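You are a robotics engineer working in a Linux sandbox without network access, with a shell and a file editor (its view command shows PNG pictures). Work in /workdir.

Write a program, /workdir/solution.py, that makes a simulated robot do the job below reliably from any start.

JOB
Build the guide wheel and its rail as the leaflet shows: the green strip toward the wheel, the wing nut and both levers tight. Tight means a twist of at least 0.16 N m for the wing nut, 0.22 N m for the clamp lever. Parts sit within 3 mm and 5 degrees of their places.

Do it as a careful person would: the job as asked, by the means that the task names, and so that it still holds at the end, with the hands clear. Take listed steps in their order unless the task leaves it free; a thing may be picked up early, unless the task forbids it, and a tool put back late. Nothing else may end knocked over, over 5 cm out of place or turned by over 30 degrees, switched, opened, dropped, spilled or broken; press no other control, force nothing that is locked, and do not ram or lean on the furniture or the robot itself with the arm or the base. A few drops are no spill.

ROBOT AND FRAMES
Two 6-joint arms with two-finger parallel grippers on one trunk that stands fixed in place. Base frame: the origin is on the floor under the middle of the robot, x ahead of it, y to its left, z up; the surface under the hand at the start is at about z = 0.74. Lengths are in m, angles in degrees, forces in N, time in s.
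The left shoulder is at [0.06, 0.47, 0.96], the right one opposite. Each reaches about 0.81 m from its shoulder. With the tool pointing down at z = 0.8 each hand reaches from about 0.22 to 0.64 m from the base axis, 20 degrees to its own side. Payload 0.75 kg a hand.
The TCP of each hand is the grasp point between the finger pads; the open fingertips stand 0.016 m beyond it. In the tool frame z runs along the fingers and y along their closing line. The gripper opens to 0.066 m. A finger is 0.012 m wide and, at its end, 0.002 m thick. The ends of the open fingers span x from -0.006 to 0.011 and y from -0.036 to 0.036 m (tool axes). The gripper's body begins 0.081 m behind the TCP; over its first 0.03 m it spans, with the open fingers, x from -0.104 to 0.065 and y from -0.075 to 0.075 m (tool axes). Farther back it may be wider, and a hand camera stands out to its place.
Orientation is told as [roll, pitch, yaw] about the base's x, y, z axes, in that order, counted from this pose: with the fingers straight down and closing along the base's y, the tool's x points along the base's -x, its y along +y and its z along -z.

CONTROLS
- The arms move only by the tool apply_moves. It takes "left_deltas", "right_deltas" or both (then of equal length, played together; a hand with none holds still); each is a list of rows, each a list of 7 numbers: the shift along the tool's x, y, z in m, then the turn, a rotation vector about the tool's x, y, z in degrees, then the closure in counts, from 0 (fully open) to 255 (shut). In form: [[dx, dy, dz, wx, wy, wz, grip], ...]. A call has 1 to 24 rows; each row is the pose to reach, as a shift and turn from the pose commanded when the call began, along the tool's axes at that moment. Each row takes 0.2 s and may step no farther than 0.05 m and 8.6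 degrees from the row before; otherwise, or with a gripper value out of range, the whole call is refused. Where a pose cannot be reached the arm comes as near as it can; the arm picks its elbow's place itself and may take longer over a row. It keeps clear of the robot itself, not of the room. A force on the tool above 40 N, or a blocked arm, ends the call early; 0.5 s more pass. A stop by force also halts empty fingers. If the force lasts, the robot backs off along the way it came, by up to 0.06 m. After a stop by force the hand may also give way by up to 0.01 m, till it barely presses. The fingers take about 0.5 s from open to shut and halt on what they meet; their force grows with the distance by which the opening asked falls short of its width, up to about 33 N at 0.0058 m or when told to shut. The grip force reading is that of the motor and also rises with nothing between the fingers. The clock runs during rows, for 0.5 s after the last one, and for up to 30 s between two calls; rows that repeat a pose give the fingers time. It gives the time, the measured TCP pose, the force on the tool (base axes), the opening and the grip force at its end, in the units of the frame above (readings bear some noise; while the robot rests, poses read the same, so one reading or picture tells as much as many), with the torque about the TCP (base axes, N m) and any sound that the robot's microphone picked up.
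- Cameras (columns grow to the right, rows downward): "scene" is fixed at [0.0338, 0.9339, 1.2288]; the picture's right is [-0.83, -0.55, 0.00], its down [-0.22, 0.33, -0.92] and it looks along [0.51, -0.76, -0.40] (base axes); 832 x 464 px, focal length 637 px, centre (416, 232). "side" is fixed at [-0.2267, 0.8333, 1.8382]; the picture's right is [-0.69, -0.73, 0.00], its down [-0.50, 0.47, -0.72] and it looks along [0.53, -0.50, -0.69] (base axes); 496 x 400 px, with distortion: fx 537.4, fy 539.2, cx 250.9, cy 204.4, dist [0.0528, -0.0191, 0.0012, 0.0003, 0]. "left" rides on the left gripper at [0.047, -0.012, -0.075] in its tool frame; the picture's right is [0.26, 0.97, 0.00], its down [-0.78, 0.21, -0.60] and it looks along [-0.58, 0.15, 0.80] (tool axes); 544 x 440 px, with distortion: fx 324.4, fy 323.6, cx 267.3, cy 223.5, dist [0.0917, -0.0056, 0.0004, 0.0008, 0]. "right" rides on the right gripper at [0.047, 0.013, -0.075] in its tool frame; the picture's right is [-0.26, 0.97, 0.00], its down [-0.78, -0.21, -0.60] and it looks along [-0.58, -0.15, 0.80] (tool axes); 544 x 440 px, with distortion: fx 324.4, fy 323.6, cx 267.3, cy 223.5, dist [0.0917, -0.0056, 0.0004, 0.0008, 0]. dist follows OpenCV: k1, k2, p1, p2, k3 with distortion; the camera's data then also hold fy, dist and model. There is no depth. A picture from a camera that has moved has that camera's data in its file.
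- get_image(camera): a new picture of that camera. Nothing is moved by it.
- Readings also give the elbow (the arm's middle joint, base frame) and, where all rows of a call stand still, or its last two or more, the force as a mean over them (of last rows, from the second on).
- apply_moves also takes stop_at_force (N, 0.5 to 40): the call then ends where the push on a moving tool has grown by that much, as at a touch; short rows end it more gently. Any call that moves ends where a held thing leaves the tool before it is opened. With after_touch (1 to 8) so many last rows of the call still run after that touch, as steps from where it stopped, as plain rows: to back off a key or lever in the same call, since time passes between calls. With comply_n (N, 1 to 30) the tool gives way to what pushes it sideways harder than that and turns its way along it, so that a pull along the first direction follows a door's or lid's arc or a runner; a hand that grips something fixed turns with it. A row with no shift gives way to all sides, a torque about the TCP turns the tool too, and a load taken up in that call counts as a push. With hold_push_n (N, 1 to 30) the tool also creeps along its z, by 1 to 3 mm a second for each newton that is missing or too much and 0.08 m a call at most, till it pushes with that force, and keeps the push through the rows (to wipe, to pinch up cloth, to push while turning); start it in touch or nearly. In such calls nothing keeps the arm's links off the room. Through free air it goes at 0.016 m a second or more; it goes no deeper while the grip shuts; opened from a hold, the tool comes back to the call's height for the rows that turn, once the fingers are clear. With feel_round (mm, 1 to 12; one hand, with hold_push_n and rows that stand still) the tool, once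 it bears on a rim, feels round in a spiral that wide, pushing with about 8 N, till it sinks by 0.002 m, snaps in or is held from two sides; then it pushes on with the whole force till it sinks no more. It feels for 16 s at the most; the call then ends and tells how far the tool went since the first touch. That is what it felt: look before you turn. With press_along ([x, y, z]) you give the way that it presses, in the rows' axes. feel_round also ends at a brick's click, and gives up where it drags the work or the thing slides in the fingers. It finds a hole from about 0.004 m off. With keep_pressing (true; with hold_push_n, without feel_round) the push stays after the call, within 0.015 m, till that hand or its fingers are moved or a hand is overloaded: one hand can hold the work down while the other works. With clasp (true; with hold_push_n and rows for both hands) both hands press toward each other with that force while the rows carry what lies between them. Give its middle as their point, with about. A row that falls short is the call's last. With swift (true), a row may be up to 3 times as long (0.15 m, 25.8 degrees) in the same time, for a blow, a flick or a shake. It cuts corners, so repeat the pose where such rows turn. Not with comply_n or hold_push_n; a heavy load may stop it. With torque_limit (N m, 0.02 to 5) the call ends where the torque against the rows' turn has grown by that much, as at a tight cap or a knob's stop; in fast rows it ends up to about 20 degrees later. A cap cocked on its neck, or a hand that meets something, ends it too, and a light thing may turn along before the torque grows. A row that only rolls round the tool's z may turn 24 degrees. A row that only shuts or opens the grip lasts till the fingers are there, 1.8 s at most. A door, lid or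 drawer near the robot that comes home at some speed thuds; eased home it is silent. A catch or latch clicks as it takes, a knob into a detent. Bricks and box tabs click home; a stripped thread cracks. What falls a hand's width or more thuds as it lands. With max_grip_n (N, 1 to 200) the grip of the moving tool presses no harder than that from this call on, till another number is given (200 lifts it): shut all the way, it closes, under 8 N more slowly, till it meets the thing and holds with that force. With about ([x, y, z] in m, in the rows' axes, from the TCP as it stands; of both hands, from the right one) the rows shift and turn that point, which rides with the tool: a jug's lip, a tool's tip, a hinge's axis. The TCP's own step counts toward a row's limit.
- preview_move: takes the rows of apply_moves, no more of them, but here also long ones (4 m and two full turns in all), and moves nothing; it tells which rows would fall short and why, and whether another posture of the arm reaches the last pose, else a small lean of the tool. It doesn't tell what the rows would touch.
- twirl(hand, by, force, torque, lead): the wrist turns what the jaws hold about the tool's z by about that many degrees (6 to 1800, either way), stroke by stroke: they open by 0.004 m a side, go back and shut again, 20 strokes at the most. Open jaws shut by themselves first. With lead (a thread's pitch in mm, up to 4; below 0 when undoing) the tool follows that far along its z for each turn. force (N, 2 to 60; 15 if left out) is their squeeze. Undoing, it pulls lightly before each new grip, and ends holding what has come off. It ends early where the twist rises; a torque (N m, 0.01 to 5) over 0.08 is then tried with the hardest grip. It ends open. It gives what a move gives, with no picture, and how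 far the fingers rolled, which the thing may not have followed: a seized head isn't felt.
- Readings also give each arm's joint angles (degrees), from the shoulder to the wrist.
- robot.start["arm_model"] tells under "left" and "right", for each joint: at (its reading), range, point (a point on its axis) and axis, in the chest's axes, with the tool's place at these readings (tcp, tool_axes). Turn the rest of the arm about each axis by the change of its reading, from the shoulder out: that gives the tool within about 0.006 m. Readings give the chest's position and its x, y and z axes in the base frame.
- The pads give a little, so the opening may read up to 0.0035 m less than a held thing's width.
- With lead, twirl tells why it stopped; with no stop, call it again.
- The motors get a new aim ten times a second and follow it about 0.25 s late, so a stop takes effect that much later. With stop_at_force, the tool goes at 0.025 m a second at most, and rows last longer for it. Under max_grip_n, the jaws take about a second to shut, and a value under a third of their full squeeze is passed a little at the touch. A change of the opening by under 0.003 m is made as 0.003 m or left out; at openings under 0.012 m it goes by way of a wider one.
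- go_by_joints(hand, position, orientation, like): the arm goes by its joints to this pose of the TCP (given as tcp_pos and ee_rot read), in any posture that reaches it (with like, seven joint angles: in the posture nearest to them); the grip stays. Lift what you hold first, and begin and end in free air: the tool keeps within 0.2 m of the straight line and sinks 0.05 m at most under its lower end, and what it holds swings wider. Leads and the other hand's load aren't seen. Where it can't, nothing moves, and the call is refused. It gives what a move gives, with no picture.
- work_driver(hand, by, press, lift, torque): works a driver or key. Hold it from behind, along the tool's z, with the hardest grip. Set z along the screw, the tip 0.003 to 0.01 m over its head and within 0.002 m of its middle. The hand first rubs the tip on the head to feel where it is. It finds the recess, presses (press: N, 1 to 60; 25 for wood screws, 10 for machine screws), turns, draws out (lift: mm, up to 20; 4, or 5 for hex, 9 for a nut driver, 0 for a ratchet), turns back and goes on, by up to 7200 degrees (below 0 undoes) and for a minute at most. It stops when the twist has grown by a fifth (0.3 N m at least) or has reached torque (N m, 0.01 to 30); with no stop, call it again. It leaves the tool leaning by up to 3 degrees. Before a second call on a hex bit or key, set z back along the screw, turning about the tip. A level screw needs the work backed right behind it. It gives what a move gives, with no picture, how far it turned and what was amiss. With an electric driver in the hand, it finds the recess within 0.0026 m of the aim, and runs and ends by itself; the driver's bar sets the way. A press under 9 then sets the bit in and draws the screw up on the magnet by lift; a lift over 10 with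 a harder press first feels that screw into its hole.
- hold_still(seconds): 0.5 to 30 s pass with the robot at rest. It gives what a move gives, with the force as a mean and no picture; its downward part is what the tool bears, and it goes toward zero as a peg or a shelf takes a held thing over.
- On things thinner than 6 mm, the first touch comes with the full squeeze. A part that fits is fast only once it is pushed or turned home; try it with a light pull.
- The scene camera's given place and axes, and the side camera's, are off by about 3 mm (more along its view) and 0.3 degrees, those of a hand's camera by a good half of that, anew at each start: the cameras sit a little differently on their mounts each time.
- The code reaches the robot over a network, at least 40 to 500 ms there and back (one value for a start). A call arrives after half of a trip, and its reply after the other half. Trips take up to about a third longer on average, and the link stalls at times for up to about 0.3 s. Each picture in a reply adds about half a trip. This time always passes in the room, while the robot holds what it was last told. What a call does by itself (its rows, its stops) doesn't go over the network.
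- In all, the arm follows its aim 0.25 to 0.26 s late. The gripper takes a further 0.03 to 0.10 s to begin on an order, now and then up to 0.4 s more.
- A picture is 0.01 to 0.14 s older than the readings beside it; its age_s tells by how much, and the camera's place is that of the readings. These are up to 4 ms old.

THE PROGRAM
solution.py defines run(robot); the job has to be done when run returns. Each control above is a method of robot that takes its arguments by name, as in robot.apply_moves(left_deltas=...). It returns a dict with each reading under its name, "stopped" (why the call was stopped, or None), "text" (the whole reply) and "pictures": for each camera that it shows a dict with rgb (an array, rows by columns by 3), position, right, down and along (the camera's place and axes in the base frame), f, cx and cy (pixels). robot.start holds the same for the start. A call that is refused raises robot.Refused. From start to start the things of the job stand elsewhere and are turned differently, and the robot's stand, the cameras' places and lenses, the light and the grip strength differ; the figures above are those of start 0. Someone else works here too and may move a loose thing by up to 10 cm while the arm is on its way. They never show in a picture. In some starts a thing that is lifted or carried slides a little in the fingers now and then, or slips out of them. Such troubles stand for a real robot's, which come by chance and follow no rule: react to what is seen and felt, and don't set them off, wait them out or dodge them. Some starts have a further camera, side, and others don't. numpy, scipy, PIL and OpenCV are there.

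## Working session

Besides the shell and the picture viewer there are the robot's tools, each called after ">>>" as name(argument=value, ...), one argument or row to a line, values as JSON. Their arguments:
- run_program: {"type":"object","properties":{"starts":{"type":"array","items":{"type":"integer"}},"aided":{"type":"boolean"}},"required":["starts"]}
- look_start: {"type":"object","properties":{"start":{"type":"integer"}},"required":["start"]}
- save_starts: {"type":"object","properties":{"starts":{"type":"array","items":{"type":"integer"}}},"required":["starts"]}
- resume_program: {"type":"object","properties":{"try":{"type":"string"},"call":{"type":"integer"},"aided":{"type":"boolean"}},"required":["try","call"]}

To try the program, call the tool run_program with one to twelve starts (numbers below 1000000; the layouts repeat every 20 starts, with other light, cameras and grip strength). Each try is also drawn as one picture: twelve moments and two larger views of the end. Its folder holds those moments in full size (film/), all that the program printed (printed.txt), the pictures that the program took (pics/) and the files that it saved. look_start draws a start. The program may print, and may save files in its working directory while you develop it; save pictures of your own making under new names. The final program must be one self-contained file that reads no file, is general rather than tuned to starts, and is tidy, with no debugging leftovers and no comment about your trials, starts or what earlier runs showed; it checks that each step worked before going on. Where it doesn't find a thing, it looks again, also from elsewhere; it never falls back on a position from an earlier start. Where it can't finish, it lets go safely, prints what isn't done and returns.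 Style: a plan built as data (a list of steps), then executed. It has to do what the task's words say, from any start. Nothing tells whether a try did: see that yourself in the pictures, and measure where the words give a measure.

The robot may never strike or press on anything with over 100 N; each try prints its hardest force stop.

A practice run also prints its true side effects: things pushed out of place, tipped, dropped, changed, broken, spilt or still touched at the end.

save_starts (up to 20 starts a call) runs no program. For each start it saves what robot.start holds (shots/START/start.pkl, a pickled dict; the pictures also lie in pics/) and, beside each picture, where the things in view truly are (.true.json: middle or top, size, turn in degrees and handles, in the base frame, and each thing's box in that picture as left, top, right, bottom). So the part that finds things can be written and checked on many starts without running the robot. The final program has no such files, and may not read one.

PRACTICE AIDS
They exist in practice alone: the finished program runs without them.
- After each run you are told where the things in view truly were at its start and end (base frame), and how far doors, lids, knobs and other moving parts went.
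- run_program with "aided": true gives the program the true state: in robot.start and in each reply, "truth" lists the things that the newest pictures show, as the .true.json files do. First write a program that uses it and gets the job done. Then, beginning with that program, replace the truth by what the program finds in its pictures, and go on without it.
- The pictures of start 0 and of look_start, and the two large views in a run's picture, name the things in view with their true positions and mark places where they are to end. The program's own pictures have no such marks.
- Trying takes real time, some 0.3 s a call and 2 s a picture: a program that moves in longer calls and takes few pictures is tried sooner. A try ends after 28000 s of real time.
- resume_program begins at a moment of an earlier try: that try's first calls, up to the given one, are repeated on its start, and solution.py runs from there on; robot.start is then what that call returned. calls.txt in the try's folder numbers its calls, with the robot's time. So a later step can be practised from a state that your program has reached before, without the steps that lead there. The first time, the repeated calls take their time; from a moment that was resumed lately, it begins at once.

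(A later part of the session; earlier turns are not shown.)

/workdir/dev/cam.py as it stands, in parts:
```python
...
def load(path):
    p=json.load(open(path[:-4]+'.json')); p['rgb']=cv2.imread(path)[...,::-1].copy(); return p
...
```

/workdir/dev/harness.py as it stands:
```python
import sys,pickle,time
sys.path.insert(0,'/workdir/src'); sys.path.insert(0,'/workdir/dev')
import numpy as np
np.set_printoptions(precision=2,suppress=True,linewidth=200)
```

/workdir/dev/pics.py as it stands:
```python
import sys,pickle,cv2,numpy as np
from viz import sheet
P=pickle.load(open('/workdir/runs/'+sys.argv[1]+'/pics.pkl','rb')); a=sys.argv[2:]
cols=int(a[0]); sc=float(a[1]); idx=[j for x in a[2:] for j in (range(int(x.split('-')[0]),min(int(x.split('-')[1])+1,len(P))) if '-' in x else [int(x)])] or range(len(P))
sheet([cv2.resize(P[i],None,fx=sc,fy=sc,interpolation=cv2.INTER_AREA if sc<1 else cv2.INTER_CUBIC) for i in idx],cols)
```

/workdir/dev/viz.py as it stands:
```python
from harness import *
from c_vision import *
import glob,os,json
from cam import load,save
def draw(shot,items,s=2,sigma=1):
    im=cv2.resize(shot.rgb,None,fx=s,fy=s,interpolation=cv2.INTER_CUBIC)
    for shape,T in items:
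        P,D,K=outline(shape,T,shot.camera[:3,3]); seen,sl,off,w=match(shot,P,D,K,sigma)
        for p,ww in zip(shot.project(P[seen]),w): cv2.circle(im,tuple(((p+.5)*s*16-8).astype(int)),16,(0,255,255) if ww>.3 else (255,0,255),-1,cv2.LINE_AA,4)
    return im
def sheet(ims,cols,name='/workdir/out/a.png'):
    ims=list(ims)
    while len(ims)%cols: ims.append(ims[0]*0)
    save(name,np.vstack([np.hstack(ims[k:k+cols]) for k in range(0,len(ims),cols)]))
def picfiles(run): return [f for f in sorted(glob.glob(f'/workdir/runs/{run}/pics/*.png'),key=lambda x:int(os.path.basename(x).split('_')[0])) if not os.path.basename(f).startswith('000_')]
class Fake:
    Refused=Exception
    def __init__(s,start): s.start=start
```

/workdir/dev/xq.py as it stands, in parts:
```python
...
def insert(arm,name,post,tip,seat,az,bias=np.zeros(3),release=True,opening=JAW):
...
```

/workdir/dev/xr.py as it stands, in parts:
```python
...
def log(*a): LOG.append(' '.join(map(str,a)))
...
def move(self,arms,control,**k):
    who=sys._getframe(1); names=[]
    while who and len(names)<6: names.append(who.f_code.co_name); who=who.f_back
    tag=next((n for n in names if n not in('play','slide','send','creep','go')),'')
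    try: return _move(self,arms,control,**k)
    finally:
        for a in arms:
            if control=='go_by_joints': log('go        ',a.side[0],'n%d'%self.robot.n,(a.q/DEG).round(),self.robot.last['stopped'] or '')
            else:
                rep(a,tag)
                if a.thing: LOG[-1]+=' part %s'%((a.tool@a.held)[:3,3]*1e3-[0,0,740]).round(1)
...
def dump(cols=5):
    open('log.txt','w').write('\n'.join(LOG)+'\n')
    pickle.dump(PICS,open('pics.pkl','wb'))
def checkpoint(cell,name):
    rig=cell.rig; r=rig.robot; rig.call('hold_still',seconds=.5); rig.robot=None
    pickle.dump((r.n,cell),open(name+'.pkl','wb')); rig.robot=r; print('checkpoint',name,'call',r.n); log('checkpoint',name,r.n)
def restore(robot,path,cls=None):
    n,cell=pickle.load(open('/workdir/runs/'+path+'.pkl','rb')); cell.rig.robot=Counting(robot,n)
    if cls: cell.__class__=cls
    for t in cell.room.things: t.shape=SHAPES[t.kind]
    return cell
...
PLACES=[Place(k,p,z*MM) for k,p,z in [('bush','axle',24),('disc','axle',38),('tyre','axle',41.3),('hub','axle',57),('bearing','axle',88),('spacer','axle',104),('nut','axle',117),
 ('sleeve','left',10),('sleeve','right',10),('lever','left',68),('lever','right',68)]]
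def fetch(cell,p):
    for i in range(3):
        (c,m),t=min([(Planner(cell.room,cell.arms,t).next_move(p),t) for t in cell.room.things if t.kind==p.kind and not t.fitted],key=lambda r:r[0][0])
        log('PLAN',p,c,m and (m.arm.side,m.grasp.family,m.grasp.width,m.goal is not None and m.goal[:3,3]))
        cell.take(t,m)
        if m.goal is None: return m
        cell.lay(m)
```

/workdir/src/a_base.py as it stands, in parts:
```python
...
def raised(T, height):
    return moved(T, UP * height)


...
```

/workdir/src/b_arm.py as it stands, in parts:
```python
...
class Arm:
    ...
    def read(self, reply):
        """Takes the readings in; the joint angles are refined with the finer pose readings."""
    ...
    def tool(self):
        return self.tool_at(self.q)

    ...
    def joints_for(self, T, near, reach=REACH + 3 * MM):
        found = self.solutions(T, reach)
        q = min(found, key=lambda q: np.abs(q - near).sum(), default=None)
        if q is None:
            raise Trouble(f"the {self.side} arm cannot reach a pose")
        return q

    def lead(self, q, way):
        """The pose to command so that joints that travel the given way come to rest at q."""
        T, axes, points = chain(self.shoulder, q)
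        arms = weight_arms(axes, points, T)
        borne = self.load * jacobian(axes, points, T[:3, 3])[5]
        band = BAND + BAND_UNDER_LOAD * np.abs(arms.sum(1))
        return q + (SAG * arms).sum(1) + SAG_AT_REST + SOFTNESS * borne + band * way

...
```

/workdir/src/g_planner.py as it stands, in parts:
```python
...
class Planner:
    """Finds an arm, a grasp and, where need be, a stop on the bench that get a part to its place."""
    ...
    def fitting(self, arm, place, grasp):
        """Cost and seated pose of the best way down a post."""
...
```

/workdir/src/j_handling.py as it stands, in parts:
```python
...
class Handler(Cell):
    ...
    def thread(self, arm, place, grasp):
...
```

>>> run_program(
  starts=[6,8,0],
)

```text
start 6: the program crashed; ended at 95 s after 56 calls; force stops 0; side effects: none; picture: runs/018_start6/film.png
truly, at the start (base frame, m): bronze bush middle [0.538, -0.392, 0.747], turned -93.0 degrees; wheel disc middle [0.343, 0.253, 0.765], turned -130.0 degrees; wheel tyre middle [0.548, 0.269, 0.758], turned -176.0 degrees; wheel hub middle [0.673, 0.432, 0.759], turned -154.0 degrees; ball bearing middle [0.367, -0.364, 0.748], turned -95.0 degrees; black spacer middle [0.391, 0.467, 0.746], turned 11.0 degrees; guide rail middle [0.487, -0.24, 0.748], turned -2.0 degrees; post sleeve middle [0.658, -0.442, 0.761], turned -178.0 degrees; post sleeve middle [0.463, -0.376, 0.761], turned -100.0 degrees; wing nut middle [0.489, 0.461, 0.752], turned 56.0 degrees; clamp lever middle [0.331, -0.134, 0.752], turned 89.0 degrees; clamp lever middle [0.612, -0.079, 0.752], turned -42.0 degrees
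truly, at the end (base frame, m): bronze bush middle [0.538, -0.392, 0.747], turned -93.0 degrees; wheel disc middle [0.343, 0.253, 0.765], turned -130.0 degrees; wheel tyre middle [0.548, 0.269, 0.758], turned -176.0 degrees; wheel hub middle [0.673, 0.432, 0.759], turned -154.0 degrees; ball bearing middle [0.367, -0.364, 0.748], turned -95.0 degrees; black spacer middle [0.391, 0.467, 0.746], turned 11.0 degrees; guide rail middle [0.487, -0.24, 0.748], turned -2.0 degrees; post sleeve middle [0.628, -0.501, 0.761], turned -179.0 degrees; post sleeve middle [0.463, -0.376, 0.761], turned -100.0 degrees; wing nut middle [0.489, 0.461, 0.752], turned 56.0 degrees; clamp lever middle [0.331, -0.134, 0.752], turned 89.0 degrees; clamp lever middle [0.612, -0.079, 0.752], turned -42.0 degrees; leaflet middle [0.802, -0.094, 0.873], turned -91.0 degrees
checkpoint cal call 52
Traceback (most recent call last):
  File "solution.py", line 7, in run
    m=fetch(cell,p); cell.thread(m.arm,p,m.grasp)
  File "/workdir/dev/xr.py", line 69, in fetch
    cell.take(t,m)
    ~~~~~~~~~^^^^^
  File "/workdir/src/j_handling.py", line 53, in take
    self.come_to(arm, thing, grasp)
    ~~~~~~~~~~~~^^^^^^^^^^^^^^^^^^^
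  File "/workdir/src/j_handling.py", line 33, in come_to
    self.check_lying(arm, thing)
    ~~~~~~~~~~~~~~~~^^^^^^^^^^^^
  File "/workdir/src/j_handling.py", line 22, in check_lying
    raise Trouble(f"the {thing.kind} is not where it was")
a_base.Trouble: the sleeve is not where it was

start 8: the program crashed; ended at 121 s after 97 calls; force stops 0; side effects: gw sleeve1 is still touched; picture: runs/018_start8/film.png
truly, at the start (base frame, m): bronze bush middle [0.371, -0.316, 0.747], turned 131.0 degrees; wheel disc middle [0.514, 0.172, 0.765], turned -91.0 degrees; wheel tyre middle [0.701, 0.26, 0.758], turned 41.0 degrees; wheel hub middle [0.532, 0.4, 0.759], turned -24.0 degrees; ball bearing middle [0.367, -0.404, 0.748], turned 31.0 degrees; black spacer middle [0.41, 0.005, 0.746], turned -166.0 degrees; guide rail middle [0.565, -0.344, 0.748], turned -6.0 degrees; post sleeve middle [0.406, -0.542, 0.761], turned -64.0 degrees; post sleeve middle [0.621, -0.437, 0.761], turned -30.0 degrees; wing nut middle [0.416, 0.311, 0.752], turned 1.0 degrees; clamp lever middle [0.691, -0.261, 0.752], turned 113.0 degrees; clamp lever middle [0.598, -0.573, 0.752], turned 94.0 degrees
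truly, at the end (base frame, m): bronze bush middle [0.371, -0.316, 0.747], turned 131.0 degrees; wheel disc middle [0.514, 0.172, 0.765], turned -91.0 degrees; wheel tyre middle [0.701, 0.26, 0.758], turned 41.0 degrees; wheel hub middle [0.532, 0.4, 0.759], turned -24.0 degrees; ball bearing middle [0.367, -0.404, 0.748], turned 31.0 degrees; black spacer middle [0.41, 0.005, 0.746], turned -166.0 degrees; guide rail middle [0.565, -0.344, 0.748], turned -6.0 degrees; post sleeve middle [0.406, -0.542, 0.761], turned -64.0 degrees; post sleeve middle [0.409, 0.073, 0.791], turned 30.0 degrees; wing nut middle [0.416, 0.311, 0.752], turned 1.0 degrees; clamp lever middle [0.691, -0.261, 0.752], turned 113.0 degrees; clamp lever middle [0.598, -0.573, 0.752], turned 94.0 degrees
checkpoint cal call 52
Traceback (most recent call last):
  File "solution.py", line 7, in run
    m=fetch(cell,p); cell.thread(m.arm,p,m.grasp)
                     ~~~~~~~~~~~^^^^^^^^^^^^^^^^^
  File "/workdir/src/j_handling.py", line 132, in thread
    seated, tip = self.offer(arm, place, grasp)
                  ~~~~~~~~~~^^^^^^^^^^^^^^^^^^^
  File "/workdir/src/j_handling.py", line 125, in offer
    self.travel(arm, [raised(seated, h) @ grasp.hold for h in (tip + HOVER, tip, 0)])
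    ~~~~~~~~~~~^^^^^^^^^^^^^^^^^^^^^^^^^^^^^^^^^^^^^^^^^^^^^^^^^^^^^^^^^^^^^^^^^^^^^^
  File "/workdir/src/h_cell.py", line 58, in travel
    arm.go(q)
    ~~~~~~^^^
  File "/workdir/src/b_arm.py", line 103, in go
    self.rig.move([self], "go_by_joints", hand=self.side, position=T[:3, 3].tolist(),
    ~~~~~~~~~~~~~^^^^^^^^^^^^^^^^^^^^^^^^^^^^^^^^^^^^^^^^^^^^^^^^^^^^^^^^^^^^^^^^^^^^
  File "/workdir/dev/xr.py", line 19, in move
    try: return _move(self,arms,control,**k)
                ~~~~~^^^^^^^^^^^^^^^^^^^^^^^
  File "/workdir/src/b_arm.py", line 191, in move
    stopped = self.call(control, **arguments)["stopped"]
              ~~~~~~~~~^^^^^^^^^^^^^^^^^^^^^^
  File "/workdir/src/b_arm.py", line 183, in call
    raise Trouble(f"{control} was refused: {refusal}") from None
a_base.Trouble: go_by_joints was refused: it found no way there; nothing moved

start 0: the program ran to its end; ended at 249 s after 167 calls; force stops 0; side effects: none; picture: runs/018_start0/film.png
truly, at the start (base frame, m): bronze bush middle [0.598, -0.293, 0.747], turned 45.0 degrees; wheel disc middle [0.427, 0.284, 0.765], turned -8.0 degrees; wheel tyre middle [0.697, 0.314, 0.758], turned 126.0 degrees; wheel hub middle [0.612, 0.506, 0.759], turned -145.0 degrees; ball bearing middle [0.457, -0.197, 0.748], turned 131.0 degrees; black spacer middle [0.392, 0.447, 0.746], turned 92.0 degrees; guide rail middle [0.414, -0.01, 0.748], turned -72.0 degrees; post sleeve middle [0.727, -0.249, 0.761], turned 106.0 degrees; post sleeve middle [0.608, -0.159, 0.761], turned -164.0 degrees; wing nut middle [0.474, 0.481, 0.752], turned 76.0 degrees; clamp lever middle [0.533, -0.444, 0.752], turned 165.0 degrees; clamp lever middle [0.693, -0.415, 0.752], turned -139.0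 degrees
truly, at the end (base frame, m): bronze bush middle [0.598, -0.293, 0.747], turned 45.0 degrees; wheel disc middle [0.427, 0.284, 0.765], turned -8.0 degrees; wheel tyre middle [0.697, 0.314, 0.758], turned 126.0 degrees; wheel hub middle [0.612, 0.506, 0.759], turned -145.0 degrees; ball bearing middle [0.457, -0.197, 0.748], turned 131.0 degrees; black spacer middle [0.392, 0.447, 0.746], turned 92.0 degrees; guide rail middle [0.414, -0.01, 0.748], turned -72.0 degrees; post sleeve middle [0.635, -0.074, 0.771], turned 119.0 degrees; post sleeve middle [0.635, 0.155, 0.771], turned -53.0 degrees; wing nut middle [0.474, 0.481, 0.752], turned 76.0 degrees; clamp lever middle [0.533, -0.444, 0.752], turned 165.0 degrees; clamp lever middle [0.693, -0.415, 0.752], turned -139.0 degrees; leaflet middle [0.916, -0.014, 0.873], turned -90.0 degrees
checkpoint cal call 53
checkpoint sleeves call 167
```

```bash
cd /workdir; tail -n +25 runs/018_start0/log.txt | cut -c1-210; python3 dev/pics.py 018_start0 5 0.62
```

```text
go         r n54 [ 31.  49. -33.  -7.  58.  25.] 
   see 0 check_lying sleeve 0.84/57 [ 0.  -0.1 -0.5] [ 0.2  0.1 -0. ] sd [0.52 0.23 0.58] at [ 607.9 -150.1  741.3]
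jaws       r n57 t93 tcp [ 589.9 -154.1  846.8] err [ 1.7 -1.5  0.5] [ 0.  -0.3 -0.1] F [-13.6, -8.2, 2.2] T [-0.12, 0.1, 0.01] w 0.059 
come_to    r n58 t95 tcp [ 608.  -149.5  789.6] err [-0.7  0.5 -0.4] [-0.1  0.1  0.1] F [-16.8, -10.0, 3.3] T [-0.19, 0.2, -0.04] w 0.059 
   see 1 check_lying sleeve 0.68/74 [ 0.1 -0.1 -0.3] [0.1 0.1 0. ] sd [0.42 0.19 0.27] at [ 608.  -150.   741.3]
come_to    r n61 t98 tcp [ 608.2 -149.2  781.2] err [-0.5  0.7 -1.8] [-0.   0.2  0.3] F [-2.5, -1.0, 3.8] T [-0.06, 0.25, -0.04] w 0.059 
come_to    r n62 t99 tcp [ 608.3 -149.4  776.8] err [-0.4  0.5  0.8] [0.  0.3 0.3] F [-2.8, -1.3, 3.3] T [-0.06, 0.27, -0.05] w 0.059 
jaws       r n63 t101 tcp [ 608.9 -149.6  776.4] err [0.2 0.3 0.4] [-0.1 -0.1  0.1] F [10.2, 5.5, 4.6] T [0.01, 0.33, -0.05] w 0.0316 
take       r n64 t103 tcp [ 608.4 -149.8  805.5] err [-0.5 -0.1 -0.9] [-0.2  0.4 -0. ] F [2.4, 0.5, -8.1] T [0.04, -0.29, 0.04] w 0.0316  part [ 607.2 -149.9   30.5]
   see 2 check_hold sleeve 0.73/59 [-0.1 -0.2  0. ] [0.6 0.3 0.7] sd [0.85 0.27 0.39] at [ 607.9 -149.6  771.1]
go         r n67 [ 38.  22.  14.  20.  32. -46.] 
go         r n68 [ 38.  28.  14.  21.  32. -47.] 
   see 3 check_hold sleeve 0.71/58 [ 0.1  0.3 -0. ] [ 0.2 -0.7 -1.7] sd [0.59 0.83 0.46] at [ 404.5 -134.5  770.3]
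lay        r n71 t112 tcp [ 404.7 -133.9  785.1] err [-0.1  0.4  0.4] [ 0.2 -0.1  0.2] F [1.9, 1.3, 4.1] T [-0.17, 0.19, 0.15] w 0.0315  part [ 404.3 -134.3    9.8]
lay        r n72 t114 tcp [ 404.7 -134.4  776.6] err [-0.  -0.2  1. ] [ 0.3 -0.   0.2] F [0.2, 0.0, 5.9] T [-0.21, 0.21, 0.15] w 0.0315  part [ 404.4 -134.7    1.3]
release    r n73 t115 tcp [ 404.9 -134.2  776.5] err [ 0.2  0.2 -0.2] [ 0.2 -0.1 -0.1] F [3.5, 2.6, 7.7] T [-0.23, 0.14, 0.12] w 0.0315  part [ 404.5 -134.5    1.2]
jaws       r n74 t117 tcp [ 404.9 -134.3  776.5] err [ 0.2  0.1 -0.2] [ 0.1 -0.2  0.1] F [-1.8, -1.7, -1.2] T [0.14, -0.25, -0.15] w 0.0455 
release    r n75 t118 tcp [ 404.7 -135.2  788.8] err [-0.1 -0.8 -1.8] [-0.4  0.1  0.2] F [-1.1, -0.3, -8.1] T [0.17, -0.22, -0.13] w 0.0455 
release    r n76 t120 tcp [ 396.  -154.2  845.2] err [-0.8 -0.6 -1.7] [-0.1  0.3 -0. ] F [9.3, 7.0, -5.4] T [0.15, -0.21, -0.16] w 0.0455 
jaws       r n77 t122 tcp [ 395.6 -155.   845.6] err [-1.1 -1.4 -1.3] [-0.2  0.3 -0. ] F [8.6, 6.1, -5.3] T [0.17, -0.18, -0.14] w 0.0655 
   see 4 check_lying sleeve 0.71/56 [ 0.  -0.   0.2] [-0.2  0.5  0.1] sd [0.38 0.56 0.71] at [ 404.2 -134.4  741.4]
PLAN Place(kind='sleeve', post='left', seat=0.01) 0.7685674609326201 ('left', (28, 35, 0, None), 0.03270000000000001, False)
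go         r n80 [  2. -21.  33.   4.  80.  -2.] 
go         l n81 [-33.  14.   3.  -1.  52.  -2.] 
go         l n82 [-61.  49. -28.  -3.  31.   3.] 
   see 5 check_lying sleeve 0.82/58 [ 0.  -0.   0.4] [-0.9  2.4 -2.4] sd [0.45 0.61 0.51] at [ 403.4 -131.9  739. ]
jaws       l n85 t136 tcp [ 385.9 -105.4  839.5] err [-2.1 -2.5  0.3] [-0.1  0.2 -0.6] F [-2.9, 3.8, 3.2] T [0.34, 0.12, -0.03] w 0.059 
come_to    l n86 t138 tcp [ 401.  -129.2  788. ] err [-1.8  1.9  0.4] [ 0.  -0.  -0.2] F [-10.5, 18.7, 3.3] T [-0.33, -0.12, 0.04] w 0.059 
   see 6 check_lying sleeve 0.72/76 [ 0.1 -0.1  0.4] [ 0.3 -0.6 -0.2] sd [0.37 0.47 0.22] at [ 403.7 -132.6  738.8]
come_to    l n89 t141 tcp [ 404.9 -132.1  780.1] err [ 1.7 -0.3 -0.3] [-0.  -0.1  0. ] F [-10.0, 19.0, 4.0] T [0.04, 0.12, 0.02] w 0.059 
come_to    l n90 t143 tcp [ 404.4 -132.4  774.2] err [ 1.2 -0.7  0.8] [-0.  -0.2  0.1] F [-7.8, 14.0, 6.0] T [0.27, 0.24, 0.03] w 0.059 
jaws       l n91 t144 tcp [ 404.4 -132.7  773.5] err [ 1.3 -1.   0.1] [ 0.  -0.3  0.3] F [-10.9, 19.8, 4.8] T [-0.15, 0.01, 0.01] w 0.0316 
take       l n92 t146 tcp [ 404.1 -136.   807.3] err [-0.3 -3.3  3.8] [-0.5  0.1 -0.3] F [8.2, -14.6, -7.9] T [-0.32, -0.12, -0.03] w 0.0316  part [ 404.  -135.8   32.6]
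   see 7 check_hold sleeve 0.72/66 [0.2 0.1 0. ] [0.1 0.1 0.2] sd [0.59 0.87 0.26] at [ 404.1 -135.7  772.8]
go         l n95 [-32.  37. -26.  20.  37. -36.] 
go         l n96 [-33.  44. -26.  20.  37. -36.] 
   see 8 check_hold sleeve 0.26/63 [ 0.  -1.4  0. ] [-0.5 -0.5 -0.6] sd [1.25 0.42 0.35] at [628.1 164.5 845.1]
hover      l n99 t154 tcp [630.5 163.8 872.4] err [ 0.2 -0.8  2.1] [-0.  -0.2 -0.2] F [-15.1, 9.6, -0.7] T [-0.15, -0.28, -0.19] w 0.0313  part [629.4 163.5  98.3]
hover      l n100 t156 tcp [631.4 165.2 865.9] err [1.1 0.5 1.6] [-0.1 -0.2 -0.2] F [1.6, -1.7, 3.3] T [0.13, 0.3, 0.09] w 0.0313  part [630.3 164.8  91.8]
hover      l n101 t157 tcp [630.7 166.1 857.9] err [ 0.5  1.5 -1.4] [ 0.  -0.1 -0. ] F [-1.1, 0.9, 3.0] T [0.16, 0.26, 0.15] w 0.0313  part [629.6 165.9  83.8]
lower      l n102 t158 tcp [632.2 165.6 856.6] err [1.9 0.9 3.2] [-0.1 -0.6  0.1] F [-2.8, 1.9, 5.7] T [0.14, 0.35, 0.13] w 0.0313  part [631.3 165.2  82.5]
lower      l n103 t160 tcp [631.9 165.6 856.9] err [ 2.6 -0.   3.6] [-0.4 -0.7 -0. ] F [12.2, -7.3, -4.5] T [-0.15, -0.26, -0.08] w 0.0313  part [631.1 165.1  82.8]
lower      l n104 t162 tcp [630.3 162.7 854. ] err [-1.1 -0.8  0.7] [-0.  -0.1 -0.1] F [-14.4, 10.7, 0.7] T [-0.18, -0.26, -0.18] w 0.0313  part [629.2 162.4  79.9]
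lower      l n105 t163 tcp [630.1 163.7 848.7] err [-0.2 -0.9  1.3] [-0.2 -0.4  0.2] F [4.5, -2.6, 3.6] T [0.06, 0.21, 0.13] w 0.0313  part [629.1 163.3  74.6]
lower      l n106 t164 tcp [630.2 163.7 843.5] err [-0.  -0.9  2.2] [-0.2 -0.4  0.2] F [2.6, -1.6, 3.8] T [0.13, 0.26, 0.14] w 0.0313  part [629.3 163.3  69.4]
lower      l n107 t166 tcp [630.2 163.7 837.9] err [-0.  -0.9  2.5] [-0.1 -0.4  0.2] F [2.2, -1.7, 4.1] T [0.15, 0.27, 0.13] w 0.0313  part [629.3 163.3  63.8]
lower      l n108 t167 tcp [629.9 163.6 830.6] err [-0.3 -1.1  1.2] [-0.  -0.3  0.1] F [-7.0, 4.2, 3.2] T [0.05, 0.19, 0.14] w 0.0313  part [628.9 163.3  56.5]
lower      l n109 t168 tcp [630.4 163.7 823.6] err [ 0.1 -1.   0.3] [ 0.1 -0.2  0.2] F [-2.0, 1.0, 3.5] T [0.11, 0.27, 0.16] w 0.0313  part [629.3 163.5  49.5]
lower      l n110 t170 tcp [630.3 163.8 818.2] err [ 0.1 -0.9  0.8] [ 0.  -0.3  0.2] F [2.3, -1.3, 3.5] T [0.13, 0.31, 0.14] w 0.0313  part [629.3 163.5  44.1]
lower      l n111 t171 tcp [630.3 163.7 811.8] err [ 0.1 -0.9  0.4] [ 0.  -0.3  0.3] F [-1.4, 1.4, 4.2] T [0.1, 0.22, 0.16] w 0.0313  part [629.3 163.4  37.7]
lower      l n112 t172 tcp [630.5 164.1 806.2] err [ 0.3 -0.5  0.8] [-0.  -0.4  0.3] F [0.7, -2.2, 5.3] T [0.11, 0.28, 0.15] w 0.0313  part [629.6 163.8  32. ]
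lower      l n113 t173 tcp [630.4 164.  800.3] err [ 0.2 -0.7  1. ] [ 0.  -0.4  0.3] F [-4.0, 2.9, 4.2] T [0.12, 0.22, 0.21] w 0.0313  part [629.5 163.7  26.2]
lower      l n114 t175 tcp [630.2 164.  793.7] err [-0.1 -0.6  0.4] [ 0.1 -0.4  0.4] F [-3.5, 2.0, 4.3] T [0.1, 0.2, 0.16] w 0.0313  part [629.3 163.8  19.6]
lower      l n115 t176 tcp [630.5 164.  788.3] err [ 0.2 -0.7  0.9] [-0.2 -0.2 -0.1] F [-0.6, -0.2, 3.4] T [0.26, 0.11, 0.07] w 0.0313  part [629.4 163.5  14.2]
lower      l n116 t177 tcp [631.  163.6 785.9] err [ 0.8 -1.1  3.6] [-0.1 -0.5  0.2] F [-7.7, 5.4, 6.2] T [0.11, 0.25, 0.18] w 0.0313  part [630.2 163.2  11.8]
release    l n117 t178 tcp [631.  163.6 785.9] err [-0. -0. -0.] [ 0. -0. -0.] F [-7.3, 4.6, 5.6] T [0.15, 0.24, 0.14] w 0.0313  part [630.2 163.3  11.8]
jaws       l n118 t180 tcp [631.3 163.4 784.3] err [ 0.2 -0.2 -1.6] [-0.   0.   0.1] F [-11.1, 8.9, 4.3] T [0.1, 0.14, 0.01] w 0.0463 
release    l n119 t181 tcp [630.4 164.  796.8] err [-0.6  0.4 -3.1] [0.1 0.1 0.2] F [14.0, -8.4, -8.0] T [-0.16, -0.26, -0.16] w 0.0463 
release    l n120 t183 tcp [596.6 171.  845.3] err [-1.1  1.8 -4.1] [0.2 0.1 0.3] F [14.1, -8.1, -5.3] T [-0.21, -0.12, -0.05] w 0.0463 
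jaws       l n121 t185 tcp [596.2 171.  845.2] err [-1.5  1.8 -4.2] [0.4 0.1 0.1] F [14.1, -8.6, -5.6] T [0.02, -0.07, -0.03] w 0.066 
   see 9 thread sleeve 0.77/47 [ 0.2 -0.1  0.1] [ 0.2 -1.1  0.3] sd [0.78 0.39 0.46] at [629.2 163.3 751.6]
PLAN Place(kind='sleeve', post='right', seat=0.01) 1.30531354827176 ('right', (28, 40, 0, None), 0.03270000000000001, False)
go         l n124 [-20.  10.   9.  12.  52. -25.] 
go         l n125 [ -6. -21.  33.   0.  74.  -7.] 
go         r n126 [10. 14.  5.  1. 53. -1.] 
go         r n127 [ 18.  49. -25.  -0.  28.  -0.] 
   see 10 check_lying sleeve 0.83/58 [ 0.1 -0.   0. ] [-0.3  0.   0.2] sd [0.81 0.27 0.5 ] at [ 728.2 -238.   741.5]
jaws       r n130 t198 tcp [ 690.9 -249.5  836.4] err [0.8 0.3 0.6] [-0.1 -0.1 -0. ] F [-11.1, -4.0, 4.2] T [0.03, 0.26, -0.05] w 0.0585 
come_to    r n131 t200 tcp [ 724.  -238.   789.6] err [-2.6  0.5 -0.4] [ 0.   0.1 -0.2] F [-21.0, -5.1, 3.5] T [-0.03, -0.3, 0.02] w 0.0585 
   see 11 check_lying sleeve 0.66/77 [ 0.  -0.   0.4] [ 0.4  0.  -0.4] sd [0.6  0.21 0.21] at [ 728.5 -237.9  741.1]
come_to    r n134 t203 tcp [ 727.8 -238.2  783. ] err [0.8 0.3 0.4] [-0.   0.1 -0.1] F [-20.0, -5.6, 4.3] T [-0.1, 0.08, 0.04] w 0.0585 
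come_to    r n135 t204 tcp [ 728.1 -239.1  775.2] err [ 1.1 -0.6 -0.5] [-0.1  0.2 -0. ] F [-20.9, -5.1, 5.7] T [-0.15, 0.24, 0.02] w 0.0585 
jaws       r n136 t207 tcp [ 729.5 -238.5  776. ] err [ 2.5 -0.   0.4] [ 0.2 -0.3  0.1] F [-3.9, -0.5, 3.1] T [-0.2, 0.31, 0.0] w 0.0321 
take       r n137 t208 tcp [ 730.7 -238.2  806.2] err [1.2 0.3 0.1] [ 0.1 -0.2 -0.1] F [6.8, 2.9, -8.4] T [0.0, -0.18, 0.0] w 0.0321  part [ 730.  -238.3   31.2]
   see 12 check_hold sleeve 0.62/70 [-0.  -0.1  0. ] [0.7 0.  0.9] sd [1.11 0.35 0.24] at [ 730.7 -238.3  772.1]
go         r n140 [ 35.  46. -43.  -3.  41.   4.] 
go         r n141 [ 34.  54. -43.  -3.  41.   4.] 
   see 13 check_hold sleeve 0.37/71 [ 0.  -0.4  0. ] [ 0.6 -0.1 -0.5] sd [1.01 0.65 0.27] at [633.4 -68.5 844.8]
hover      r n144 t216 tcp [633.7 -65.1 874.4] err [0.5 0.3 3.2] [ 0.  -0.2  0.1] F [-13.7, -8.7, 0.5] T [-0.22, 0.19, -0.03] w 0.0321  part [633.9 -65.5  99.5]
hover      r n145 t218 tcp [633.1 -65.8 864.5] err [-0.1 -0.5 -0.7] [ 0.   0.  -0.1] F [-6.6, -4.2, 1.5] T [0.13, 0.04, 0.0] w 0.0321  part [633.2 -66.2  89.6]
hover      r n146 t219 tcp [632.9 -66.2 859.6] err [-0.3 -0.8 -0.6] [-0.1  0.2 -0.1] F [-5.1, -3.8, 2.7] T [-0.06, 0.33, -0.02] w 0.0321  part [632.9 -66.7  84.7]
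lower      r n147 t220 tcp [633.7 -65.2 854.4] err [0.5 0.2 0.2] [-0.   0.  -0.1] F [-1.5, -1.2, 3.6] T [-0.08, 0.33, -0.06] w 0.0321  part [633.8 -65.6  79.5]
lower      r n148 t221 tcp [633.9 -65.  848.6] err [0.8 0.4 0.4] [-0.   0.1 -0.1] F [-1.1, -0.5, 2.3] T [-0.06, 0.3, -0.02] w 0.0321  part [634.  -65.4  73.7]
lower      r n149 t223 tcp [634.3 -65.  843. ] err [1.1 0.3 0.9] [-0.1  0.1 -0. ] F [-0.1, -0.1, 3.9] T [-0.06, 0.31, -0.04] w 0.0321  part [634.4 -65.5  68.2]
lower      r n150 t224 tcp [634.8 -65.3 837.2] err [1.7 0.1 1.1] [-0.   0.1 -0. ] F [0.4, 0.1, 3.3] T [-0.11, 0.26, -0.01] w 0.0321  part [634.9 -65.8  62.4]
lower      r n151 t225 tcp [634.8 -64.8 832. ] err [1.6 0.5 1.8] [-0.1  0.1  0. ] F [0.2, -0.4, 5.4] T [-0.1, 0.35, -0.02] w 0.0321  part [634.8 -65.3  57.1]
lower      r n152 t226 tcp [634.6 -65.1 824.2] err [1.4 0.2 0.1] [-0.   0.2  0. ] F [-1.1, -0.4, 4.5] T [-0.11, 0.29, -0.01] w 0.0321  part [634.6 -65.6  49.4]
lower      r n153 t228 tcp [634.3 -65.2 819. ] err [1.1 0.2 0.9] [-0.   0.1  0.1] F [-0.4, -0.6, 5.0] T [-0.16, 0.24, 0.02] w 0.0321  part [634.4 -65.6  44.2]
lower      r n154 t229 tcp [634.3 -65.4 812.1] err [ 1.1 -0.1 -0. ] [-0.   0.2  0.2] F [1.1, 0.4, 4.4] T [-0.15, 0.27, -0.01] w 0.0321  part [634.3 -65.9  37.3]
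lower      r n155 t230 tcp [634.3 -65.8 807.7] err [ 1.1 -0.5  1.5] [ 0.2 -0.1  0.2] F [2.8, 1.3, 2.7] T [-0.07, 0.29, -0.03] w 0.0321  part [634.5 -66.2  32.8]
lower      r n156 t232 tcp [633.9 -65.8 800.4] err [ 0.7 -0.5  0.3] [ 0.2 -0.1  0.2] F [3.7, 1.9, 3.0] T [-0.1, 0.26, -0.05] w 0.0321  part [634.1 -66.2  25.6]
lower      r n157 t233 tcp [634.1 -65.4 794.2] err [ 0.9 -0.1  0.1] [ 0.2 -0.1  0. ] F [-17.1, -11.3, 3.5] T [-0.23, 0.16, 0.05] w 0.0321  part [634.3 -65.7  19.4]
lower      r n158 t234 tcp [634.8 -65.5 787.4] err [ 1.6 -0.2 -0.8] [ 0.2  0.1 -0. ] F [-20.9, -13.0, 5.6] T [-0.05, -0.07, 0.0] w 0.0321  part [634.9 -65.8  12.5]
lower      r n159 t236 tcp [634.9 -65.5 785.7] err [ 1.7 -0.1  2.6] [0.2 0.  0.1] F [-16.5, -10.7, 7.2] T [-0.21, 0.32, -0.06] w 0.0321  part [635.  -65.8  10.9]
release    r n160 t237 tcp [635.  -65.4 785.7] err [ 0.   0.1 -0. ] [-0.1 -0.1  0.1] F [-19.2, -13.8, 9.1] T [-0.37, 0.26, -0.04] w 0.0321  part [635.1 -65.8  10.9]
jaws       r n161 t239 tcp [634.4 -65.8 785. ] err [-0.6 -0.3 -0.8] [-0.3  0.   0.2] F [-1.0, -0.1, -0.2] T [0.0, -0.01, 0.04] w 0.0461 
release    r n162 t240 tcp [634.8 -65.6 798.3] err [-0.1 -0.2 -1.4] [-0.3 -0.1  0.2] F [19.4, 12.8, -7.6] T [0.09, -0.25, 0.05] w 0.0461 
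release    r n163 t242 tcp [602.4 -83.8 842.7] err [ 0.7  1.4 -3. ] [-0.2 -0.1  0.2] F [17.8, 11.3, -4.6] T [-0.13, 0.29, -0.07] w 0.0461 
jaws       r n164 t245 tcp [602.  -84.2 842.3] err [ 0.3  1.  -3.4] [-0.3  0.1  0.1] F [-5.0, -3.7, -0.4] T [0.18, -0.17, 0.01] w 0.066 
   see 14 thread sleeve 0.65/51 [ 0.1  0.  -0. ] [0.1 0.3 0.2] sd [0.75 0.5  0.43] at [633.4 -65.5 751.4]
checkpoint sleeves 167
```

View /workdir/out/a.png

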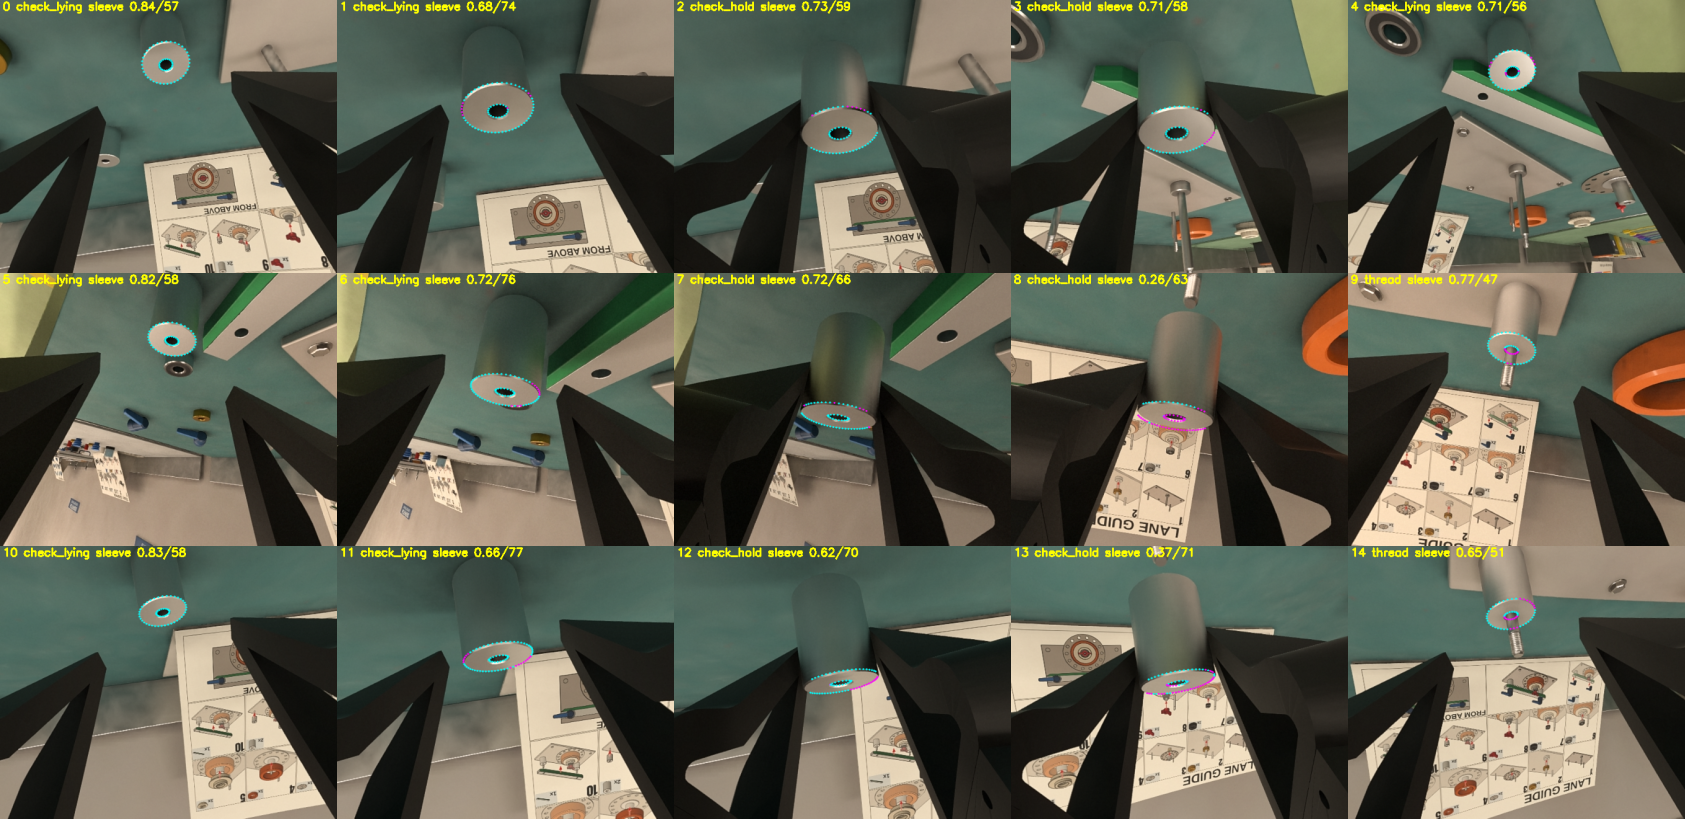

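```bash
cd /workdir; grep -v "^jaws\|^release" runs/018_start8/log.txt | tail -n +22 | cut -c1-200; cat > /tmp/d.py <<'E'
import sys; sys.path.insert(0,'/workdir/dev')
from xr import *
n,cell=pickle.load(open('/workdir/runs/018_start8/cal.pkl','rb'))
for a in cell.arms.values(): print(a.errors[:10]/DEG)
a=cell.arms['left']; t=[t for t in cell.room.things if t.kind=='sleeve'][0]
pl=Planner(cell.room,cell.arms,t); p=PLACES[7]
for g in {g.family:g for g in pl.grasps}.values():
    c,G=pl.fitting(a,p,g)
    if G is not None:
        T=raised(G,.093)@g.hold; q=a.joints_for(T,a.q); print(g.family,c,q/DEG,a.joints_for(G@g.hold,a.q)/DEG,a.lead(q,np.ones(6))/DEG)
E
python3 /tmp/d.py
```

```text
checkpoint cal 52
PLAN Place(kind='sleeve', post='left', seat=0.01) 7.973992257416843 ('right', (28, 25, 0, None), 0.03270000000000001, array([0.41, 0.07, 0.74]))
go         r n53 [ 30.  26.   2. -20.  42.  52.] 
go         r n54 [ 4. 30.  3. -4. 33.  5.] 
   see 0 check_lying sleeve 0.89/58 [ 0. -0. -0.] [1.5 0.2 0.5] sd [0.57 0.23 0.53] at [ 623.4 -435.2  739.4]
come_to    r n58 t75 tcp [ 622.8 -435.2  788.3] err [-0.8  0.1  0.3] [-0.2  0.1  0.2] F [-10.7, -1.0, 4.1] T [0.04, 0.29, -0.07] w 0.0589 
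   see 1 check_lying sleeve 0.75/76 [ 0.  -0.1 -0. ] [-0.   0.1 -0.2] sd [0.42 0.19 0.23] at [ 623.4 -435.1  739.2]
come_to    r n61 t77 tcp [ 622.7 -435.1  778.8] err [-0.8  0.1 -2.1] [-0.1  0.4 -0. ] F [-1.8, 0.2, 3.9] T [0.02, 0.3, -0.04] w 0.0589 
come_to    r n62 t78 tcp [ 622.3 -435.9  772.7] err [-1.2 -0.7 -1.1] [-0.1  0.5 -0.1] F [-5.1, 0.0, 4.6] T [0.05, 0.28, -0.06] w 0.0589 
take       r n64 t81 tcp [ 625.1 -436.7  803.6] err [ 1.9 -0.6  1.1] [ 0.1 -0.1 -0. ] F [2.9, 1.0, -8.4] T [-0.05, -0.25, 0.03] w 0.0322  part [ 625.3 -436.6   30.3]
   see 2 check_hold sleeve 0.81/68 [ 0.1 -0.3 -0. ] [1.2 0.1 0.8] sd [0.75 0.24 0.28] at [ 626.5 -436.6  771.1]
go         r n67 [ 4. 32. -4. -3. 31.  4.] 
go         r n68 [ 31.  39. -19.  -1.  38.  -1.] 
go         r n69 [ 57.  47. -33.   2.  45.  -6.] 
go         r n70 [ 57.  54. -34.   2.  46.  -7.] 
   see 3 check_hold sleeve 0.70/69 [ 0.2  0.1 -0. ] [ 0.8 -0.1 -0.3] sd [0.52 0.7  0.31] at [408.7  73.9 773.1]
lay        r n73 t90 tcp [407.8  71.5 782.3] err [ 0.9 -0.6  2.2] [ 0.  -0.1  0. ] F [1.1, 0.4, 4.0] T [-0.24, 0.14, 0.0] w 0.0322  part [408.4  72.8   9.1]
lay        r n74 t91 tcp [407.4  70.8 771.1] err [ 0.6 -1.3  0. ] [-0.2  0.1 -0. ] F [-7.1, -10.6, 5.5] T [-0.32, 0.16, 0.0] w 0.0322  part [408.  72.  -2.]
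   see 4 check_lying sleeve 0.81/58 [ 0.  -0.   0.5] [ 0.6  1.1 -0.6] sd [0.44 0.52 0.56] at [408.6  72.9 738.2]
PLAN Place(kind='sleeve', post='left', seat=0.01) 5.464022625237731 ('left', (38, 50, 0, None), 0.03270000000000001, False)
go         r n82 [30. 12.  5.  1. 62. -3.] 
go         r n83 [  5. -21.  33.  -0.  79.   2.] 
go         l n84 [-36.  24.  31.  66. -25. -48.] 
   see 5 check_lying sleeve 0.82/59 [-0.   0.  -0.3] [1.3 2.  1.1] sd [0.45 0.82 0.42] at [409.9  75.  739.3]
come_to    l n88 t113 tcp [408.5  78.  796.7] err [-0.5  0.5 -0.8] [0.3 0.1 0.3] F [-5.5, 5.9, 5.6] T [-0.25, -0.01, -0.25] w 0.0589 
   see 6 check_lying sleeve 0.73/79 [-0.   0.1 -0.2] [ 0.1 -0.3 -0.6] sd [0.31 0.52 0.16] at [410.   74.7 738.7]
come_to    l n91 t115 tcp [409.1  76.6 790.4] err [-0.1 -0.6  0.6] [ 0.  -0.1 -0.2] F [-4.4, 3.1, 5.7] T [0.28, -0.09, 0.07] w 0.0589 
come_to    l n92 t116 tcp [409.5  77.3 782.2] err [ 0.3  0.1 -0.6] [ 0.   0.1 -0. ] F [-5.8, 5.0, 6.1] T [0.31, -0.01, 0.03] w 0.0589 
take       l n94 t119 tcp [410.1  77.3 812.1] err [ 0.9  0.2 -0. ] [-0.1 -0.1  0.1] F [6.8, -6.3, -10.2] T [-0.3, 0.09, -0.07] w 0.0316  part [411.   74.8  28.7]
   see 7 check_hold sleeve 0.78/62 [ 0.1 -0.  -0. ] [ 0.  -0.   0.2] sd [0.58 1.2  0.2 ] at [411.   74.8 768.8]
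go         l n97 [-39.  32.  21.  66. -24. -50.] 
[-1.16  0.34 -0.11  3.6  -0.87  3.56 -0.02  0.05 -0.04  0.12]
[ 0.3   0.13  0.   -0.24 -0.84  2.6  -0.04 -0.05 -0.22  0.09]
(28, 50, 0, None) 2.604455059529241 [-37.3   59.47 -49.19  -5.99  30.36  -0.5 ] [-37.3   68.68 -49.41  -6.95  21.38   0.56] [-37.2   59.   -49.29  -5.87  30.42  -0.35]
(28, 55, 0, None) 2.5215782364133075 [-40.16  57.63 -42.78  21.42  23.21 -33.47] [-40.16  67.66 -44.38  34.45  15.99 -47.19] [-40.06  57.17 -42.87  21.65  23.27 -33.32]
(38, 50, 0, None) 1.6954345327370115 [-37.3   58.81 -49.83  -5.9   31.65  -0.6 ] [-37.3   67.44 -48.86  -6.85  22.08   0.45] [-37.2   58.34 -49.93  -5.78  31.71  -0.45]
(38, 55, 0, None) 1.7187904353185839 [-40.16  56.82 -43.16  20.26  24.28 -32.21] [-40.16  66.36 -43.75  32.98  16.52 -45.67] [-40.06  56.36 -43.26  20.49  24.35 -32.06]
```

```bash
cd /workdir; python3 - <<'E'
s=open('dev/xr.py').read()
s=s.replace("""log('go        ',a.side[0],'n%d'%self.robot.n,(a.q/DEG).round(),""","""log('go        ',a.side[0],'n%d'%self.robot.n,(a.q/DEG).round(),'like',np.round(k['like']),np.round(k['position'],3),""")
open('dev/xr.py','w').write(s)
E
cat > solution.py <<'E'
import sys; sys.path.insert(0,'/workdir/dev')
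from xr import *
def run(robot):
    try:
        cell=restore(robot,'018_start8/cal')
        for p in PLACES[7:9]:
            m=fetch(cell,p); checkpoint(cell,'held'+p.post); cell.thread(m.arm,p,m.grasp)
        checkpoint(cell,'sleeves')
    except Trouble as e: print(e,*LOG[-3:],sep='\n')
    finally: dump()
E
```

```text
(no output)
```

>>> resume_program(
  try="018_start8",
  call=52,
)

```text
start 8: the program ran to its end; ended at 121 s after 46 calls; force stops 0; side effects: gw sleeve1 is still touched; picture: runs/019_start8/film.png
truly, at the start (base frame, m): bronze bush middle [0.371, -0.316, 0.747], turned 131.0 degrees; wheel disc middle [0.514, 0.172, 0.765], turned -91.0 degrees; wheel tyre middle [0.701, 0.26, 0.758], turned 41.0 degrees; wheel hub middle [0.532, 0.4, 0.759], turned -24.0 degrees; ball bearing middle [0.367, -0.404, 0.748], turned 31.0 degrees; black spacer middle [0.41, 0.005, 0.746], turned -166.0 degrees; guide rail middle [0.565, -0.344, 0.748], turned -6.0 degrees; post sleeve middle [0.406, -0.542, 0.761], turned -64.0 degrees; post sleeve middle [0.621, -0.437, 0.761], turned -30.0 degrees; wing nut middle [0.416, 0.311, 0.752], turned 1.0 degrees; clamp lever middle [0.691, -0.261, 0.752], turned 113.0 degrees; clamp lever middle [0.598, -0.573, 0.752], turned 94.0 degrees
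truly, at the end (base frame, m): bronze bush middle [0.371, -0.316, 0.747], turned 131.0 degrees; wheel disc middle [0.514, 0.172, 0.765], turned -91.0 degrees; wheel tyre middle [0.701, 0.26, 0.758], turned 41.0 degrees; wheel hub middle [0.532, 0.4, 0.759], turned -24.0 degrees; ball bearing middle [0.367, -0.404, 0.748], turned 31.0 degrees; black spacer middle [0.41, 0.005, 0.746], turned -166.0 degrees; guide rail middle [0.565, -0.344, 0.748], turned -6.0 degrees; post sleeve middle [0.406, -0.542, 0.761], turned -64.0 degrees; post sleeve middle [0.405, 0.07, 0.791], turned 30.0 degrees; wing nut middle [0.416, 0.311, 0.752], turned 1.0 degrees; clamp lever middle [0.691, -0.261, 0.752], turned 113.0 degrees; clamp lever middle [0.598, -0.573, 0.752], turned 94.0 degrees
checkpoint heldleft call 97
go_by_joints was refused: it found no way there; nothing moved
   see 7 check_hold sleeve 0.77/62 [ 0.1 -0.2 -0. ] [ 0.1 -0.2  0.6] sd [0.61 1.2  0.2 ] at [407.   72.3 769.3]
checkpoint heldleft 97
go         l n98 [-39.  32.  22.  64. -23. -50.] like [ 38.  41.   0.  75. -29.   4.  25.] [0.6  0.05 0.92]
```

```bash
cd /workdir; cat > solution.py <<'E'
import sys; sys.path.insert(0,'/workdir/dev')
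from xr import *
def run(robot):
    cell=restore(robot,'019_start8/heldleft'); a=cell.arms['left']
    def go(*q):
        t=cell.rig.robot.last and cell.rig.robot.last['clock']
        try: a.go(np.array(q)*DEG); print('ok',q,(a.q/DEG).round(1),(a.tool[:3,3]*1e3).round(),t and round(cell.rig.robot.last['clock']-t,1))
        except Trouble as e: print('no',q,e)
    go(-39,15,21,64,-23,-50)
    for q4 in (4,0.5,8,-4): go(-20,25,-15,29,q4,-25); go(-20,15,21,64,-23,-50)
    go(-20,25,-15,-6,31,0); go(-20,15,21,64,-23,-50)
    go(-20,25,-15,174,-31,170); go(-20,25,-15,-6,31,0)
    for q2 in (-60,-66,-70,-74,-77): go(-20,55,q2,0,40,0)
    for q1 in (66,69,70.5,71.5,73): go(-20,q1,-62,0,10,0)
    go(-20,30,-30,0,60,0); go(-20,30,-30,0,60,165); go(-20,30,-30,0,60,-165); go(60,30,-30,0,60,0); go(-50,30,-30,0,60,0); go(-50,30,-30,100,60,0); go(-50,30,-30,-100,60,0)
E
```

```text
(no output)
```

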